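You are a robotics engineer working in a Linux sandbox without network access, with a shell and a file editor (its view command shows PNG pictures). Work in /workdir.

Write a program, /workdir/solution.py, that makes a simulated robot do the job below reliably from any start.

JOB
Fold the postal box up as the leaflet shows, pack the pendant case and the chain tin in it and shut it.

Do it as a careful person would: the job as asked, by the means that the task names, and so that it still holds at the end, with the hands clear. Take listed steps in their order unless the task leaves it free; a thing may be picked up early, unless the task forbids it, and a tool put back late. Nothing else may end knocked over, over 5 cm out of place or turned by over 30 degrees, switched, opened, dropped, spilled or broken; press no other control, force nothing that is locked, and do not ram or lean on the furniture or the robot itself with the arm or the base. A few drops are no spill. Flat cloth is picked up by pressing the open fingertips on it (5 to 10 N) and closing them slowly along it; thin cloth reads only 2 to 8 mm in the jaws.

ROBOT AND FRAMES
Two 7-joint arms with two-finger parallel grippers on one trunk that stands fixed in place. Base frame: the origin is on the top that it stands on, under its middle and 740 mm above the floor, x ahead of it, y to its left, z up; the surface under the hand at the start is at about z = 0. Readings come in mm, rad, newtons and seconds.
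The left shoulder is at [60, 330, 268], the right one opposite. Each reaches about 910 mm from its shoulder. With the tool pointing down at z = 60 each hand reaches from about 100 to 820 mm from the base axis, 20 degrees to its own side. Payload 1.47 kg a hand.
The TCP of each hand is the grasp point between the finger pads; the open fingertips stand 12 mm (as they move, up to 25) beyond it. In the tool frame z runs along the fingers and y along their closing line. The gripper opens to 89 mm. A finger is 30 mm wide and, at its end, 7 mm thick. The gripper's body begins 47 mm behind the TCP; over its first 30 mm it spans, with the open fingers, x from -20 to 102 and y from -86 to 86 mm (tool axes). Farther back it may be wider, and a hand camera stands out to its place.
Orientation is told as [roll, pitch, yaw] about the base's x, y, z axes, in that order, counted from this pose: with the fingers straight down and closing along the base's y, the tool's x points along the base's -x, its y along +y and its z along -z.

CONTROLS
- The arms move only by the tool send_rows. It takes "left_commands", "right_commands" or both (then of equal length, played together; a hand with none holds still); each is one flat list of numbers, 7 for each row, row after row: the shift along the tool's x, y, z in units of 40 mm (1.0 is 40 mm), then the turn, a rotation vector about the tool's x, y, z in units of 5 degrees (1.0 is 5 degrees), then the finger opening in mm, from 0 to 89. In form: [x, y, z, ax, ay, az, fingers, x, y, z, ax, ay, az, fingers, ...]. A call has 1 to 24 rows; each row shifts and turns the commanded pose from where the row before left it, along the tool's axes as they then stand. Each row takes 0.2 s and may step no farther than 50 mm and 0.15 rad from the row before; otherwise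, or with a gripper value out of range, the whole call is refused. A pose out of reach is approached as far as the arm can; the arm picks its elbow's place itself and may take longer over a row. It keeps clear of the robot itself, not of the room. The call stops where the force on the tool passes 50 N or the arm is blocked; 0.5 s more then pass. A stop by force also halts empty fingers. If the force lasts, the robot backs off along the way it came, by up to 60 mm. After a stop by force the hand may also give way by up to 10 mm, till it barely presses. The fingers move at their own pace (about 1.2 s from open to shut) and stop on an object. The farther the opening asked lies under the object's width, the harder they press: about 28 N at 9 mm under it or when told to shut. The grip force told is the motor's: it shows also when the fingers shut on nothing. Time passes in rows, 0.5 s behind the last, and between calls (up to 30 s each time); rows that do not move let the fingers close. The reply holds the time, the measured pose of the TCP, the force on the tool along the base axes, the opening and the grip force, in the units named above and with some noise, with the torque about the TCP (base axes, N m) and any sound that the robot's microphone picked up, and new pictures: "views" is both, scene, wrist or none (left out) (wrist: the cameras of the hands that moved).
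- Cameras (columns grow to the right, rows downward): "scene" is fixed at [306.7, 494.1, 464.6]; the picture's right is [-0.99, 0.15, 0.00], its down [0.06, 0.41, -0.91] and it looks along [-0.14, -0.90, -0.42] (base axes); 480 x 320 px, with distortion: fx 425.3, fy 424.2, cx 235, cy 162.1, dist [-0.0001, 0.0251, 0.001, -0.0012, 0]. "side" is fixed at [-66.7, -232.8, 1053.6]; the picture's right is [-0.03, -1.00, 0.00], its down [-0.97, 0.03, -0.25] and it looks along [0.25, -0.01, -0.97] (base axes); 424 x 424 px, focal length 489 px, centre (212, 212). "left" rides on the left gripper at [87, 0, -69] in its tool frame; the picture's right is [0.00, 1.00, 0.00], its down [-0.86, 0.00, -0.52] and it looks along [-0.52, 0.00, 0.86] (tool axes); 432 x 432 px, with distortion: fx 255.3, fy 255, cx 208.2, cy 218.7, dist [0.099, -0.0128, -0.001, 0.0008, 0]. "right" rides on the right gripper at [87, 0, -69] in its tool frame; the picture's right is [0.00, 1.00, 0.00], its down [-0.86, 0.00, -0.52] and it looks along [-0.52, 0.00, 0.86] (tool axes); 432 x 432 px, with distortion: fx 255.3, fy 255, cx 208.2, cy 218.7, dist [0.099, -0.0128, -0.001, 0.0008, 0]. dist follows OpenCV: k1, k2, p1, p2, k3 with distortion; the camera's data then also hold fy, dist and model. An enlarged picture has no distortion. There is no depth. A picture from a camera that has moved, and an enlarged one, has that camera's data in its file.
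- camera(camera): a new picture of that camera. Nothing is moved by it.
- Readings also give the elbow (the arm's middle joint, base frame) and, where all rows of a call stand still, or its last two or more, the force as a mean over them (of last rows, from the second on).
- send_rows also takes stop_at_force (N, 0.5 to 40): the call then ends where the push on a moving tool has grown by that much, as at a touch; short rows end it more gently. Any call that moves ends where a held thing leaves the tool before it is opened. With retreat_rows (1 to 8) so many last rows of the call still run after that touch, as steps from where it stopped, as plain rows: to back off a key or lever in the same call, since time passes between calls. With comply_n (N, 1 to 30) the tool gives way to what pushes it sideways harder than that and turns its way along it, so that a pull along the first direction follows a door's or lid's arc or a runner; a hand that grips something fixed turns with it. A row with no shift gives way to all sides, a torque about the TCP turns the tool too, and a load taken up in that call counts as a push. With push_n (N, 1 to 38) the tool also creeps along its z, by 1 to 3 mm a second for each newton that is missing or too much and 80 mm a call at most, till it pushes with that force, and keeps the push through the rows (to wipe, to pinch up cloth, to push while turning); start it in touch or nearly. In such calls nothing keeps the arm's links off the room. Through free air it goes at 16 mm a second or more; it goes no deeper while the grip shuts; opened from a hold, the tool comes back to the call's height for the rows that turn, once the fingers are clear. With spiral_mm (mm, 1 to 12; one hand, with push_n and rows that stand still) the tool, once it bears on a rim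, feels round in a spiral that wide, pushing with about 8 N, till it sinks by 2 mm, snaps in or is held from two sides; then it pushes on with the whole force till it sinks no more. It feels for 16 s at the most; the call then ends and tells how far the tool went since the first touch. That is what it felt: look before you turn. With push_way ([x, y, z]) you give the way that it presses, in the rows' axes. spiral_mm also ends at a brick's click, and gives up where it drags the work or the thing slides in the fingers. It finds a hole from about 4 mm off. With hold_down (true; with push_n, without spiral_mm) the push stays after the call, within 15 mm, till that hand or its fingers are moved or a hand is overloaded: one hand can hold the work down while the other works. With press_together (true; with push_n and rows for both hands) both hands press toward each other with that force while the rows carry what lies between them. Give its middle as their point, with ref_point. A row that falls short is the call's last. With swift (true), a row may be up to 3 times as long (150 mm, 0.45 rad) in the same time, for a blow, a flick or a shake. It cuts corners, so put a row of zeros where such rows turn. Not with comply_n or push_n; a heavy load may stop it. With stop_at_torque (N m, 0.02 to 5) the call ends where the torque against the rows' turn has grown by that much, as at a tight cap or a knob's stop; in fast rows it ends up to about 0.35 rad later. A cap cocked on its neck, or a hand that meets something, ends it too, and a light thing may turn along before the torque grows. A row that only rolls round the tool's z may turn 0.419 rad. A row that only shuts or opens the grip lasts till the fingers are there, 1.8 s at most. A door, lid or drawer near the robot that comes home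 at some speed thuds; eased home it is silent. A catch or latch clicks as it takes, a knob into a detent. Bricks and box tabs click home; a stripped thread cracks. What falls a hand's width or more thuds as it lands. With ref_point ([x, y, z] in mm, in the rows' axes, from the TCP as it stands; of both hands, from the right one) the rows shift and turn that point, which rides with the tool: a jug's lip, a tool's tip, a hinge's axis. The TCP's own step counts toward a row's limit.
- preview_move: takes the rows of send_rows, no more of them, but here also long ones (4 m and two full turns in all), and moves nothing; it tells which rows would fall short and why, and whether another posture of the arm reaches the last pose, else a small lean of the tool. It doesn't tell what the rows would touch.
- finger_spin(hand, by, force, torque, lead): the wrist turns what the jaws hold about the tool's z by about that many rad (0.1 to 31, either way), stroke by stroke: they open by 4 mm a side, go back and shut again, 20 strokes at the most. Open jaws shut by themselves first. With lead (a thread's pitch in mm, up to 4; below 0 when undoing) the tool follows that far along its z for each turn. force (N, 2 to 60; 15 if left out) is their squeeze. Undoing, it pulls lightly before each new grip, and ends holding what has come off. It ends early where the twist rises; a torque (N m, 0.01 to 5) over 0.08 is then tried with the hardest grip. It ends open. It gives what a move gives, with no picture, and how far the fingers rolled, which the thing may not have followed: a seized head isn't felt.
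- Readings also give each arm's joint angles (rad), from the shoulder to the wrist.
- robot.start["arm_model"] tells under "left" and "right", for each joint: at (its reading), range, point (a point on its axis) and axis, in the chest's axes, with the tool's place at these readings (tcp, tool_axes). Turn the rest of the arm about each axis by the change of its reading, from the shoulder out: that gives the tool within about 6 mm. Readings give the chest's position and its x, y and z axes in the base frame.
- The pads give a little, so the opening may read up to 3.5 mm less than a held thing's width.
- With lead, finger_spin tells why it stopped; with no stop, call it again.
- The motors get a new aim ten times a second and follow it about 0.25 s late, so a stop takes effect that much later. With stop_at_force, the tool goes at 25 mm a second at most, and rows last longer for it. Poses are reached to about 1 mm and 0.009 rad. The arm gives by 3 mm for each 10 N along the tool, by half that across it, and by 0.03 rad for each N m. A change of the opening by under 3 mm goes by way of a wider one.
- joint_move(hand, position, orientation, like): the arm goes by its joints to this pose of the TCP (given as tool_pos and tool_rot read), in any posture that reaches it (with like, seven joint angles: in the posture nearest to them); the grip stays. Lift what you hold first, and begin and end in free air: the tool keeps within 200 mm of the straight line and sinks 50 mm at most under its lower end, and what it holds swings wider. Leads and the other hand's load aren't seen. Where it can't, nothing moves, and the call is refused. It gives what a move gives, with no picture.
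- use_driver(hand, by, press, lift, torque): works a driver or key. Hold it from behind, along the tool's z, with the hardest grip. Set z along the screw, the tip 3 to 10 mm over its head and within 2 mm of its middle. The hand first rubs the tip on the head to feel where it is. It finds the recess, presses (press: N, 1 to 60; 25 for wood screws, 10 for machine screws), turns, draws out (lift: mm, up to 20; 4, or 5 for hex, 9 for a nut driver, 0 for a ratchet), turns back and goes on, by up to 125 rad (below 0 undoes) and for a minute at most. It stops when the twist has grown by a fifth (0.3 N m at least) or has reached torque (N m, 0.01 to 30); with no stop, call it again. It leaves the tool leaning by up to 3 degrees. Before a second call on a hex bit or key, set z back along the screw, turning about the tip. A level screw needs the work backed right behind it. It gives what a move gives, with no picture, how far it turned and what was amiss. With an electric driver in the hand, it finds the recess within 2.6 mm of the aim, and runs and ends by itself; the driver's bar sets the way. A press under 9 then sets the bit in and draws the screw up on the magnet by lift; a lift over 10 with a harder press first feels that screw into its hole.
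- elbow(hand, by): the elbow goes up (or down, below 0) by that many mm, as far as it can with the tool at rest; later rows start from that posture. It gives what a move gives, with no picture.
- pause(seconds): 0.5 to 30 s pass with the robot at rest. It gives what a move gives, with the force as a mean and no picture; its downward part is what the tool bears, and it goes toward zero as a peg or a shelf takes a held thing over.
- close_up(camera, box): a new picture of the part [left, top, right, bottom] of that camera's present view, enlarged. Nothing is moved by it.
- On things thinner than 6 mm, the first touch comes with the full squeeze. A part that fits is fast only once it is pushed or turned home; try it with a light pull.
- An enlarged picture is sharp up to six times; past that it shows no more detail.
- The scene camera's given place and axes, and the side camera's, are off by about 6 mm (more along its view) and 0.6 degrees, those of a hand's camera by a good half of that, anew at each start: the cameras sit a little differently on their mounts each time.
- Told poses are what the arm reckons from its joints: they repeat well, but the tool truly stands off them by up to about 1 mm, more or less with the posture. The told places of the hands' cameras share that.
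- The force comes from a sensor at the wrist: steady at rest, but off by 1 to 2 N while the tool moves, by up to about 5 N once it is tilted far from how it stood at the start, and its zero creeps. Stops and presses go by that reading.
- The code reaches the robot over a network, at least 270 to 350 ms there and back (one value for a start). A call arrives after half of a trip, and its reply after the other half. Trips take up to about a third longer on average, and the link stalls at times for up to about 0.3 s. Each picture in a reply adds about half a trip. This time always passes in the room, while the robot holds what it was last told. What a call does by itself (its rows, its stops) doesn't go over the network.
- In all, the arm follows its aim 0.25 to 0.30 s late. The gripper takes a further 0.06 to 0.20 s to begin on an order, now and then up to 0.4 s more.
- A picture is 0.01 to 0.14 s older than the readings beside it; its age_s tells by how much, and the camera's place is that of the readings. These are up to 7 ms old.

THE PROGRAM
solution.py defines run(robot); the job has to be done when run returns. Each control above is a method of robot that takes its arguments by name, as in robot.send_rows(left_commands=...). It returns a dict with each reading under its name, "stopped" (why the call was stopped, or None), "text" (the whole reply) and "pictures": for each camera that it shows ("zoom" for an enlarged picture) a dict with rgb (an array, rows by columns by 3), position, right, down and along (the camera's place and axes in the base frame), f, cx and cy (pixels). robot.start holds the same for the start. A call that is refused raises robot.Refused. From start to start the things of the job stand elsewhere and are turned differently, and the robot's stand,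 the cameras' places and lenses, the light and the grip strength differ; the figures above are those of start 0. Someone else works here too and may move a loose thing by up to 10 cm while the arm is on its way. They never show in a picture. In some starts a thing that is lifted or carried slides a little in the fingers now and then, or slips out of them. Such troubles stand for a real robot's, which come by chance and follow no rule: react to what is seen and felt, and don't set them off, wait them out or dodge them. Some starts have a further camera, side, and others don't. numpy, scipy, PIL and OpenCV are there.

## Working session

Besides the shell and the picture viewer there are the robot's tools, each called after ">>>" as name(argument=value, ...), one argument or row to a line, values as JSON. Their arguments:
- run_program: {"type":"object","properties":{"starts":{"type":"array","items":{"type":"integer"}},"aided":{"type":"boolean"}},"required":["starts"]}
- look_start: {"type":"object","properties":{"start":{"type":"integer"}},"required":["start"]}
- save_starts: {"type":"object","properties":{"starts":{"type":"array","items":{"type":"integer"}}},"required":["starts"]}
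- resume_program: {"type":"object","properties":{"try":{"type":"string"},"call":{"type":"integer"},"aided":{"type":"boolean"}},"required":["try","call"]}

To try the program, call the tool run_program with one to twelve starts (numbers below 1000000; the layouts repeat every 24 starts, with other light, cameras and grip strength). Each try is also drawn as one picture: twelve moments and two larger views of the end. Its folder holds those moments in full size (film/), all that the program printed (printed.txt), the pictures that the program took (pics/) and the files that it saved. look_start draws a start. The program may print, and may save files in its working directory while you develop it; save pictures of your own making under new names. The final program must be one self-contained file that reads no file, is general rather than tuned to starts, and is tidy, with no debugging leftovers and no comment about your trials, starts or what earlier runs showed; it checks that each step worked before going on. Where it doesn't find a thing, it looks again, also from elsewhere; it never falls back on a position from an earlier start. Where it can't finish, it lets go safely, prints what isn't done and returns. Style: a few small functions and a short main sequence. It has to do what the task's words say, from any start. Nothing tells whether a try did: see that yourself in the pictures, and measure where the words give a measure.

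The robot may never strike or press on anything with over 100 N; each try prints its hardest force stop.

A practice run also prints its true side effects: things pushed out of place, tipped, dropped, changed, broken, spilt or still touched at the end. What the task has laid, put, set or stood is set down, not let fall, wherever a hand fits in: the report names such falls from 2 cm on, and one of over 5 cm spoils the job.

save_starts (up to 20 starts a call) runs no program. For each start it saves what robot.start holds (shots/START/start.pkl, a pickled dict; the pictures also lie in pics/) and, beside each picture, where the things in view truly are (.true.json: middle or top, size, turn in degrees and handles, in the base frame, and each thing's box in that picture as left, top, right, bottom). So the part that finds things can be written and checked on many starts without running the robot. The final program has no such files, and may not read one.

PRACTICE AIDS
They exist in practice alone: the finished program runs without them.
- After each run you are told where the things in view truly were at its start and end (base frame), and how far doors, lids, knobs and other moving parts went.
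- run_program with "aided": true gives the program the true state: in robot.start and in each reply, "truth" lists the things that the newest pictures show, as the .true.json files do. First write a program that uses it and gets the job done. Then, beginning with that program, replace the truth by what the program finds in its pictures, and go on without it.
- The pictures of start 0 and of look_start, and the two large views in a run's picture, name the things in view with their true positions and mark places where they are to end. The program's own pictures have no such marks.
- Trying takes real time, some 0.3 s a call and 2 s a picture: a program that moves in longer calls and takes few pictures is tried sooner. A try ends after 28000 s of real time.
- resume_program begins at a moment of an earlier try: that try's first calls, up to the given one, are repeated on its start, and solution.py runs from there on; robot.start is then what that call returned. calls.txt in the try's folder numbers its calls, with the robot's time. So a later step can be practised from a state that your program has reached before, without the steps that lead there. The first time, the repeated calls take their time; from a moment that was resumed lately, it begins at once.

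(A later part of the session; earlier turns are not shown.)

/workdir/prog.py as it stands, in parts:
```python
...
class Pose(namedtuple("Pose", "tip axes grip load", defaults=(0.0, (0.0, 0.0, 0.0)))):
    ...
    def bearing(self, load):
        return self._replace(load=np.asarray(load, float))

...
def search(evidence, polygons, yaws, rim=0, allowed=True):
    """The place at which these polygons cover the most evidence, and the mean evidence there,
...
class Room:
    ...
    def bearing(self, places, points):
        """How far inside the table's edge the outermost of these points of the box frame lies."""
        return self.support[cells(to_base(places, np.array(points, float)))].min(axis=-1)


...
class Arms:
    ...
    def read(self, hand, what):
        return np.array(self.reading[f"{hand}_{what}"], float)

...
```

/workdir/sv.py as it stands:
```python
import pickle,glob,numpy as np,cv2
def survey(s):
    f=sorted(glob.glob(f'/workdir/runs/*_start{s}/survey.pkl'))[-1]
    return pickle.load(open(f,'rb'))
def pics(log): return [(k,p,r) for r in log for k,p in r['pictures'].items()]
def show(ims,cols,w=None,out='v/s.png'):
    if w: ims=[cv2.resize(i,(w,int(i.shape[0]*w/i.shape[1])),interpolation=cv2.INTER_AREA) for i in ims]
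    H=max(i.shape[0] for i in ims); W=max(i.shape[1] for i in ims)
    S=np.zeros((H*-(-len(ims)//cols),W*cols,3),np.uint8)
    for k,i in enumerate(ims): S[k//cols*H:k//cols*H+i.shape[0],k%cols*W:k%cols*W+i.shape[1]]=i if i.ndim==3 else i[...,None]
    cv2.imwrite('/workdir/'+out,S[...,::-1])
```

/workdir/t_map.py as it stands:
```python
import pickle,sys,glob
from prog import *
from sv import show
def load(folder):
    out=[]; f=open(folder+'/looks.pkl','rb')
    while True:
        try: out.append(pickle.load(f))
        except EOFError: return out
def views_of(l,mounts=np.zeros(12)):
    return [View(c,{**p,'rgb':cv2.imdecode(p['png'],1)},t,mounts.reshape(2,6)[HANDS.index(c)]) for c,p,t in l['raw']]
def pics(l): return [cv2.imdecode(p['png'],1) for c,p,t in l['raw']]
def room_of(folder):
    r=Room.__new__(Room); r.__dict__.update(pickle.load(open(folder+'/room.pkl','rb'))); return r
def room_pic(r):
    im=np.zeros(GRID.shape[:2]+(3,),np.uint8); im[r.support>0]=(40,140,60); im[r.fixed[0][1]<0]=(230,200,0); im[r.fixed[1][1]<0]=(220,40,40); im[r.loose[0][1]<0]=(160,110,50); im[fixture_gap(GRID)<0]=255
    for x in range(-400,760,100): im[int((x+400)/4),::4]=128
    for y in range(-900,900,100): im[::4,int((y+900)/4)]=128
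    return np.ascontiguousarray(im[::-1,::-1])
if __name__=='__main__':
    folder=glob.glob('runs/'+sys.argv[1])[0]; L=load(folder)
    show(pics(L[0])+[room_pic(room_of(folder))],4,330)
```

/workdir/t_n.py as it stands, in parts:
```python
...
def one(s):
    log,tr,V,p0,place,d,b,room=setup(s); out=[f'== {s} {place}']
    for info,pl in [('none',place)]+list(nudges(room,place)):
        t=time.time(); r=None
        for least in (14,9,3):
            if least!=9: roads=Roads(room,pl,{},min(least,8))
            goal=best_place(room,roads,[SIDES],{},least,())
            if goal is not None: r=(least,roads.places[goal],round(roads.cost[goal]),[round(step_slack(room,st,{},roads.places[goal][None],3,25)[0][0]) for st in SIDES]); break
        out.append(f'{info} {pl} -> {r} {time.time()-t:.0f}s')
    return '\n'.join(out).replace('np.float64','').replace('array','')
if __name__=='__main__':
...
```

View /workdir/runs/039_start26/film.png

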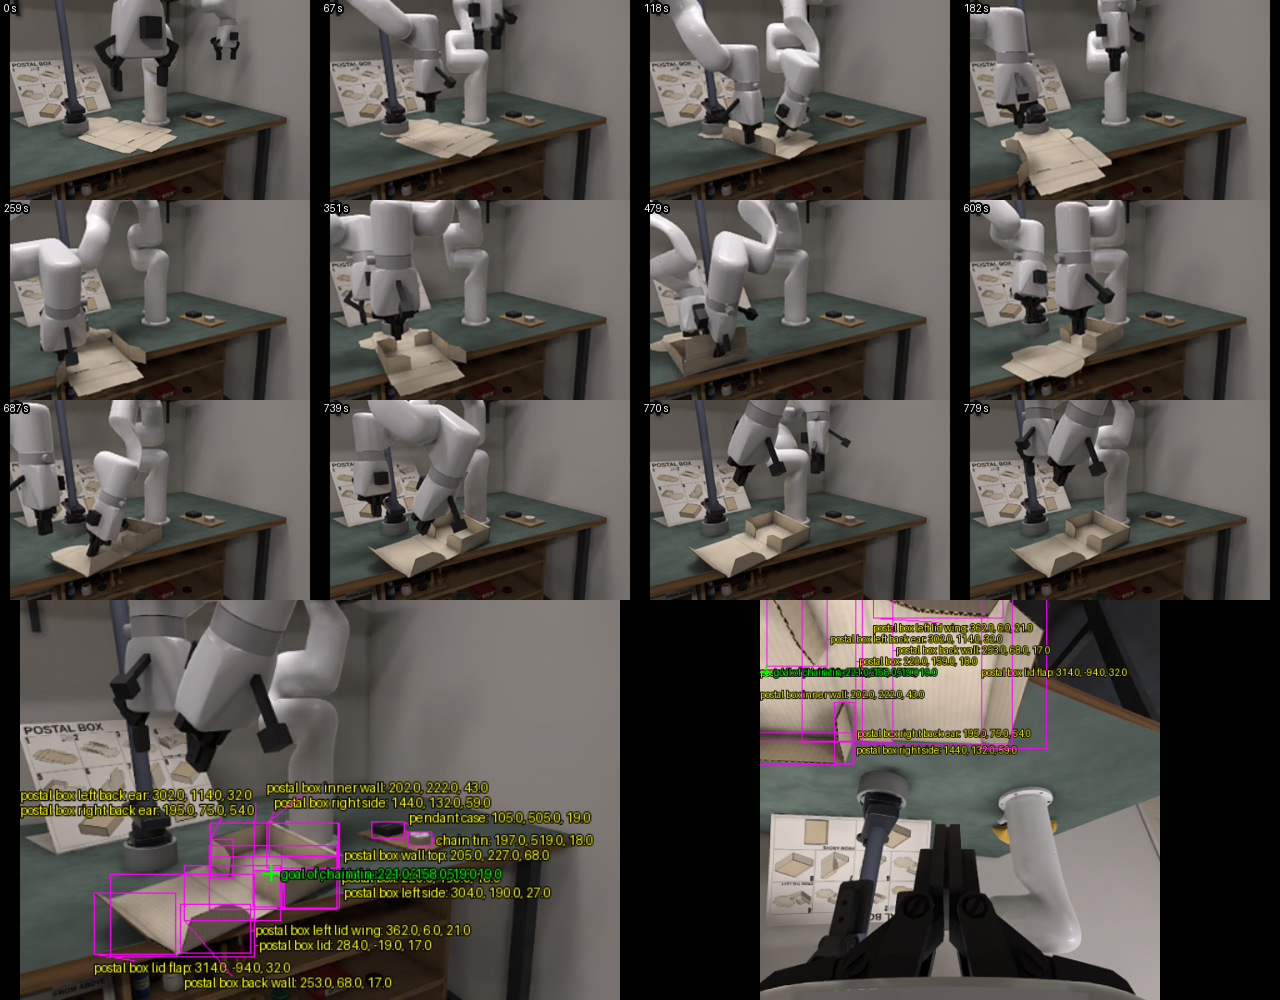

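```bash
cd /workdir; cat > t_v.py <<'EOF'
import re,glob,numpy as np,collections
from t_map import *
S=collections.defaultdict(list)
for f in sorted(glob.glob('runs/03[89]_*/log.txt')):
    L=open(f).read().splitlines()
    for i,l in enumerate(L):
        m=re.search(r'ACT (fold_side|fold_wing|fold_flap|raise_front) \{(.*?)\} (left|right)',l)
        if not m: continue
        h=m[3][0]; rows=[]
        for k in L[i+1:i+16]:
            r=re.search(r' '+h+r' \[(.*?)\] F\[(.*?)\]',k)
            if r: rows.append(np.r_[np.array(r[1].split(),float),np.array(r[2].split(),float)])
        rows=np.array(rows); low=np.flatnonzero(rows[:,2]<3)
        j=next(j for j in range(low[0],len(rows)) if rows[j,2]>15); ax=0 if m[1] in('fold_side','fold_wing') else 1
        s=np.sign(rows[j,ax]); S[m[1]].append((round((rows[j,ax]-rows[j-1,ax])*s,1),round(rows[j,3+ax]*s,1),rows[j,5],f[5:16]))
for k,v in S.items():
    a=np.array([x[:3] for x in v]); print(k,len(v),'pct',np.percentile(a,[0,10,50,90,100],axis=0).T.round(1).tolist()); print('  top',sorted(v,key=lambda x:-x[1])[:3])
r=room_of('runs/039_start26'); print(r.bearing(np.array([201.3,148.5,563]),[(-28,202,0)]),r.bearing(np.array([201.3,148.5,563]),[(-41,202,0)]))
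EOF
python3 t_v.py | sed 's/np.float64//g'
```

```text
fold_side 30 pct [[-12.0, -11.1, -10.6, -9.7, -8.8], [9.3, 9.8, 10.8, 12.6, 13.8], [1.6, 2.5, 3.6, 4.7, 5.3]]
  top [((-10.5), (13.8), (5.3), '039_start12'), ((-10.9), (13.5), (4.9), '039_start26'), ((-10.4), (13.0), (4.5), '038_start23')]
raise_front 15 pct [[-33.6, -33.3, -30.7, -28.9, -28.3], [3.1, 3.5, 5.1, 6.3, 6.6], [0.6, 0.6, 2.0, 2.7, 3.3]]
  top [((-28.3), (6.6), (3.3), '038_start18'), ((-29.0), (6.5), (2.4), '039_start21'), ((-30.7), (5.9), (2.5), '038_start8/')]
fold_flap 15 pct [[-10.5, -9.6, -9.0, -8.6, -8.3], [9.6, 10.4, 11.8, 12.5, 12.9], [2.8, 3.8, 4.3, 4.8, 5.0]]
  top [((-9.0), (12.9), (4.3), '039_start45'), ((-8.9), (12.6), (4.3), '038_start22'), ((-9.5), (12.4), (4.3), '039_start21')]
fold_wing 30 pct [[-9.6, -9.4, -8.7, -7.9, -4.5], [9.8, 10.7, 11.8, 12.6, 17.3], [2.2, 2.7, 3.5, 4.6, 4.7]]
  top [((-4.5), (17.3), (2.4), '039_start26'), ((-8.9), (13.3), (4.1), '039_start45'), ((-8.2), (12.9), (4.0), '038_start5/')]
22.0 14.0
```

```bash
cd /workdir; ls; wc -l src/*.py
```

```text
__pycache__
build.py
carve.pkl
carve.py
carve2.py
comp.py
dbg.pkl
dry.py
dry2.py
e1.py
ed.py
g.py
geo.py
lay.py
lg.sh
lib0.py
o12.txt
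o20.txt
o21.txt
ortho.py
ov.py
pics
pl.py
prog.py
proto19.py
rec.py
resume.txt
runs
shots
solution.py
sph.py
src
src_038
start0
sv.py
t_blk.py
t_d2.py
t_d3.py
t_d4.py
t_d5.py
t_dbg.py
t_hold.py
t_i.py
t_i2.py
t_l.py
t_m2.py
t_map.py
t_n.py
t_plan.py
t_room.py
t_see.py
t_survey.py
t_v.py
tail.py
tools.py
v
  190 src/1_arm.py
   77 src/2_box.py
  170 src/3_see.py
  164 src/4_room.py
  408 src/5_steps.py
  276 src/6_plan.py
  172 src/7_drive.py
   96 src/8_route.py
  341 src/9_job.py
 1894 total
```

```bash
cd /workdir; cat src/1_arm.py src/2_box.py
```

```text
"""Folds a postal box, packs the pendant case and the chain tin in it, and shuts it.

The hand cameras map the table and follow the box. Each fold is written once, in the frame of the
box, and is first sketched against the map to choose the hands and a place where both have room.
Lengths are in mm and forces in N; angles are in degrees, except those of the joints.
"""
import copy
import heapq
from collections import namedtuple
from functools import lru_cache, partial
from itertools import product

import cv2
import numpy as np
from scipy import ndimage, sparse
from scipy.sparse.csgraph import dijkstra
from scipy.spatial.transform import Rotation

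HANDS = ("left", "right")
OTHER = {"left": "right", "right": "left"}
UP = np.array([0.0, 0.0, 1.0])


class Failure(Exception):
    """The job cannot go on."""


class Upset(Exception):
    """A step met something unforeseen and has to begin anew."""


# ---------------------------------------------------------------- geometry

def sin(angle):
    return np.sin(np.radians(angle))


def cos(angle):
    return np.cos(np.radians(angle))


def heading(angle):
    """Level unit vector at this angle from x."""
    return np.array([cos(angle), sin(angle), 0.0])


def unit(vectors):
    return vectors / np.maximum(np.linalg.norm(vectors, axis=-1, keepdims=True), 1e-9)


def turn(axis, angle):
    """Rotation matrices about one axis by one or many angles."""
    cross = np.cross(np.eye(3), axis)
    angle = np.asarray(angle, float)[..., None, None]
    return np.eye(3) + sin(angle) * cross + (1 - cos(angle)) * (cross @ cross)


def to_base(place, points):
    """Points of a frame at place (x, y, yaw) in the base frame; either may be many."""
    place = np.asarray(place, float)
    shift = place * [1, 1, 0]
    return points @ np.swapaxes(turn(UP, place[..., 2]), -1, -2) + shift[..., None, :]


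def tool(camera, lean=0.0, toward=0.0):
    """Axes of a tool that points down, camera to one heading, its body leaning toward another."""
    upright = np.stack([heading(camera), heading(camera - 90), -UP], axis=1)
    return turn(heading(toward + 90), lean) @ upright


def tip_length(grip):
    """How far the fingertips stand beyond the TCP at this opening."""
    return np.interp(grip, [0, 20, 30, 45, 60, 70, 80, 89], [24.6, 25.4, 25, 23.8, 21, 18.8, 15.8, 12.4])


class Pose(namedtuple("Pose", "tip axes grip load", defaults=(0.0, (0.0, 0.0, 0.0)))):
    """Where the fingertips are, the tool's axes, the opening, and the force that the tool bears."""

    @property
    def tcp(self):
        return self.tip - self.axes[..., 2] * tip_length(self.grip)

    def moved(self, shift):
        return self._replace(tip=self.tip + shift, load=np.zeros(3))

    def bearing(self, load):
        return self._replace(load=np.asarray(load, float))

    def opened(self, grip):
        shift = self.axes[..., 2] * (tip_length(grip) - tip_length(self.grip))
        return self._replace(tip=self.tip + shift, grip=grip)

    def seen_from(self, place):
        """This pose of a frame at place (one or many) in the base frame."""
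        spin = turn(UP, np.asarray(place, float)[..., 2])
        tip = to_base(place, np.asarray(self.tip, float)[None])[..., 0, :]
        return Pose(tip, spin @ self.axes, self.grip, spin @ self.load)


# ---------------------------------------------------------------- kinematics

SHOULDER = {"left": np.array([60.0, 330.0, 268.0]), "right": np.array([60.0, -330.0, 268.0])}
SENSE = {"left": np.array([-1, 1, -1, 1, -1, 1, -1]), "right": np.ones(7)}
LINKS = np.array([[0, 0, 0], [0, 0, 293], [52.5, 0, 0], [-77.5, 0, 342.5], [0, 0, 0], [-76, 0, 97], [0, 0, 150]])
JOINT_AXES = np.eye(3)[[2, 1, 2, 1, 2, 1, 2]]
JOINT_GIVE = np.array([0.5, 0.9, 1.5, 1.1, 0.8, 1.6, 0.0]) * 1e-6
TOOL_FLIP = np.diag([-1.0, -1.0, 1.0])
TOOL_DOWN = np.diag([-1.0, 1.0, -1.0])

# Balls that cover the arm: link, centre (mirrored in y) and radius.
ARM_BALLS = [(0, 0, 62, -5, 54), (1, 0, 60, 70, 52), (1, 0, 0, 150, 52), (2, 0, 0, -80, 50), (2, 48, 46, -5, 50),
             (3, -40, 52, 50, 45), (3, -72, 22, 105, 45), (3, -77, 0, 160, 43), (4, 0, 0, -125, 43),
             (4, 0, 22, -70, 40), (4, 0, 40, -8, 45), (5, -35, 0, 0, 47), (5, -76, 0, 0, 44), (5, -76, 0, 50, 43)]
ARM_BALLS = np.array(sorted({(k, x, side * y, z, r) for k, x, y, z, r in ARM_BALLS for side in (1, -1)}))
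ARM_PARTS = len(ARM_BALLS)
UPPER_ARM = int((ARM_BALLS[:, 0] < 2).sum())


def hand_balls(grip):
    """Balls that cover the gripper and its camera, in the tool frame."""
    half, tip = grip / 2, tip_length(grip)
    pairs = [(0, half + 2, tip - 15, 16), (0, half + 10, tip - 42, 18), (0, max(33, half + 22), -40, 21),
             (11, 27, -70, 28), (-11, 27, -70, 28)]
    singles = [(0, 0, -105, 42), (0, 0, -140, 42), (-38, 0, -100, 23), (58, 0, -102, 18), (91, 0, -80, 26)]
    return np.array([(x, side * y, z, r) for x, y, z, r in pairs for side in (1, -1)] + singles)


def hand_at(pose):
    balls = hand_balls(pose.grip)
    return pose.tcp + balls[:, :3] @ pose.axes.T, balls[:, 3]


def link_frames(hand, joints):
    """Origin and axes of each link, and last of the tool, for one or many postures."""
    angles = np.degrees(joints) * SENSE[hand]
    origin, axes, frames = np.broadcast_to(SHOULDER[hand], angles.shape[:-1] + (3,)), np.eye(3), []
    for k in range(7):
        axes = axes @ turn(JOINT_AXES[k], angles[..., k])
        frames.append((origin, axes))
        origin = origin + axes @ LINKS[k]
    return frames + [(origin, axes @ TOOL_FLIP)]


def body(hand, joints, grip):
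    """Centres and radii of the balls that cover an arm and its hand."""
    groups = [ARM_BALLS[ARM_BALLS[:, 0] == k, 1:] for k in range(7)] + [hand_balls(grip)]
    centres = [origin[..., None, :] + balls[:, :3] @ np.swapaxes(axes, -1, -2)
               for (origin, axes), balls in zip(link_frames(hand, joints), groups)]
    return np.concatenate(centres, axis=-2), np.concatenate(groups)[:, 3]


def gaps_between(one, other):
    """Gap between each ball of one body and each of another."""
    (a, a_size), (b, b_size) = one, other
    square = (a * a).sum(-1)[..., None] + (b * b).sum(-1)[..., None, :] - 2 * a @ np.swapaxes(b, -1, -2)
    return np.sqrt(np.maximum(square, 0)) - a_size[:, None] - b_size


def solve(hand, pose):
    """Joints that reach a pose (one or many) with the elbow up, and how many rad they have to spare."""
    upper, lower = np.hypot(52.5, 293), np.hypot(77.5, 342.5)
    along = pose.axes[..., 2]
    hub = pose.tcp - 247 * along - SHOULDER[hand]
    forearm = unit(hub * [1, 1, 0])
    for _ in range(10):
        offset = unit(forearm - along * (forearm * along).sum(-1, keepdims=True))
        x, y, z = np.moveaxis(hub - 76 * offset, -1, 0)
        stretch = (x * x + y * y + z * z - upper ** 2 - lower ** 2) / (2 * upper * lower)
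        bend = np.arccos(np.clip(stretch, -1, 1))
        q1 = np.arctan2(y, x)
        q2 = np.arctan2(np.hypot(x, y), z) - np.arctan2(lower * np.sin(bend), upper + lower * np.cos(bend)) - 0.1773
        q4 = bend + 0.3998
        forearm = np.stack([np.sin(q2 + q4) * np.cos(q1), np.sin(q2 + q4) * np.sin(q1), np.cos(q2 + q4)], -1)
    elbow_axis = np.stack([-np.sin(q1), np.cos(q1), 0 * q1], -1)
    wrist_axis = unit(np.cross(forearm, along))
    q5 = np.arctan2((np.cross(elbow_axis, wrist_axis) * forearm).sum(-1), (elbow_axis * wrist_axis).sum(-1))
    q6 = np.arccos(np.clip((forearm * along).sum(-1), -1, 1))
    q7 = np.arctan2(-(pose.axes[..., 0] * wrist_axis).sum(-1), (pose.axes[..., 0] * offset).sum(-1))
    settled = np.where((offset * np.cross(along, wrist_axis)).sum(-1) > 0.9998, 1, -1)
    inward = q1 * SENSE[hand][0]
    spare = np.min([2.4 + inward, 1.85 - inward, 3.1 - q4, bend - 0.4, 1.7 - abs(q5), q6 - 0.27, 2.85 - abs(q7), settled], axis=0)
    return np.stack([q1, q2, 0 * q1, q4, q5, q6, q7], -1) * SENSE[hand], spare


def compliance(hand, joints):
    """How many mm the fingertips give for each N."""
    *frames, (tcp, axes) = link_frames(hand, joints)
    tip = tcp + 25 * axes[:, 2]
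    arms = np.array([np.cross(frame @ axis, tip - origin) for (origin, frame), axis in zip(frames, JOINT_AXES)])
    return 0.12 * np.eye(3) + 0.16 * np.outer(axes[:, 2], axes[:, 2]) + arms.T * JOINT_GIVE @ arms
# ---------------------------------------------------------------- the box

# The box frame stands under the middle of the floor, x to the right side and y toward the lid.
# A panel hangs on its parent by a crease that lies `start` from that middle toward the heading `out`.
Panel = namedtuple("Panel", "parent out start outline")
CARD = 3.0
WALL_TOP = 54.6


def mirrored(half):
    return half + [(-x, y) for x, y in half[::-1]]


def cut_out():
    """The panels of the flat blank, each after its parent."""
    panels = {
        "floor": Panel(None, 0, 0, mirrored([(86.5, -71.6), (86.5, 71.6)])),
        "front wall": Panel("floor", -90, 71.6, mirrored([(88, -71.6), (88, -123.2)])),
        "wall top": Panel("front wall", -90, 123.2, mirrored([(84, -123.2), (84, -130)])),
        "inner wall": Panel("wall top", -90, 130, mirrored([(84, -130), (81.5, -179)])),
        "back wall": Panel("floor", 90, 71.6, mirrored([(86.5, 71.6), (86.5, 122.6)])),
        "lid": Panel("back wall", 90, 122.6, mirrored([(82.5, 122.6), (82.5, 255.7)])),
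        "flap": Panel("lid", 90, 255.7, mirrored([(77.5, 255.7), (65.5, 298.5)])),
    }
    side = np.array([(86.5, -68.5), (138, -68.5), (138, 68.5), (86.5, 68.5)])
    ear = np.array([(89.8, 68.3), (136, 68.3), (136, 107), (126, 127), (89.8, 127)])
    wing = np.array([(82, 128), (98, 135), (112, 152), (125, 174), (125, 231), (82, 247.5)])
    for name, across, out in (("right", 1, 0), ("left", -1, 180)):
        panels[f"{name} side"] = Panel("floor", out, 86.5, side * [across, 1])
        panels[f"{name} front ear"] = Panel(f"{name} side", -90, 68.3, ear * [across, -1])
        panels[f"{name} back ear"] = Panel(f"{name} side", 90, 68.3, ear * [across, 1])
        panels[f"{name} wing"] = Panel("lid", out, 82, wing * [across, 1])
    return panels


PANELS = cut_out()


def fold(angles):
    """For each panel, the rotation and shift that take it from the flat blank to these fold angles."""
    moves = {None: (np.eye(3), np.zeros(3))}
    for name, panel in PANELS.items():
        spin, shift = moves[panel.parent]
        own = turn(heading(panel.out - 90), angles.get(name, 0.0))
        crease = heading(panel.out) * panel.start + UP * CARD / 2
        moves[name] = spin @ own, shift + spin @ (crease - own @ crease)
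    return moves


@lru_cache(None)
def flat_rim(name, spacing):
    """Corners of a flat panel in its mid plane, and points along its rim with their directions."""
    corners = np.array([(x, y, CARD / 2) for x, y in PANELS[name].outline])
    points, directions = [], []
    for start, end in zip(corners, np.roll(corners, -1, axis=0)):
        count = int(np.ceil(np.linalg.norm(end - start) / spacing))
        points += [start + (end - start) * (k + 0.5) / count for k in range(count)]
        directions += [unit(end - start)] * count
    return corners, np.array(points), np.array(directions)


def shape(angles, spacing=8):
    """The folded box: corners by panel, and rim points with their directions and panel normals."""
    moves, corners, points, directions, normals = fold(angles), [], [], [], []
    for name in PANELS:
        (spin, shift), (flat_corners, rim, along) = moves[name], flat_rim(name, spacing)
        corners.append(flat_corners @ spin.T + shift)
        points.append(rim @ spin.T + shift)
        directions.append(along @ spin.T)
        normals.append(np.tile(spin[:, 2], (len(rim), 1)))
    return corners, np.vstack(points), np.vstack(directions), np.vstack(normals)


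def box_points(angles):
    """A few hundred points that outline the folded box."""
    corners, rim, _, _ = shape(angles, 30)
    return np.vstack(corners + [rim])
```

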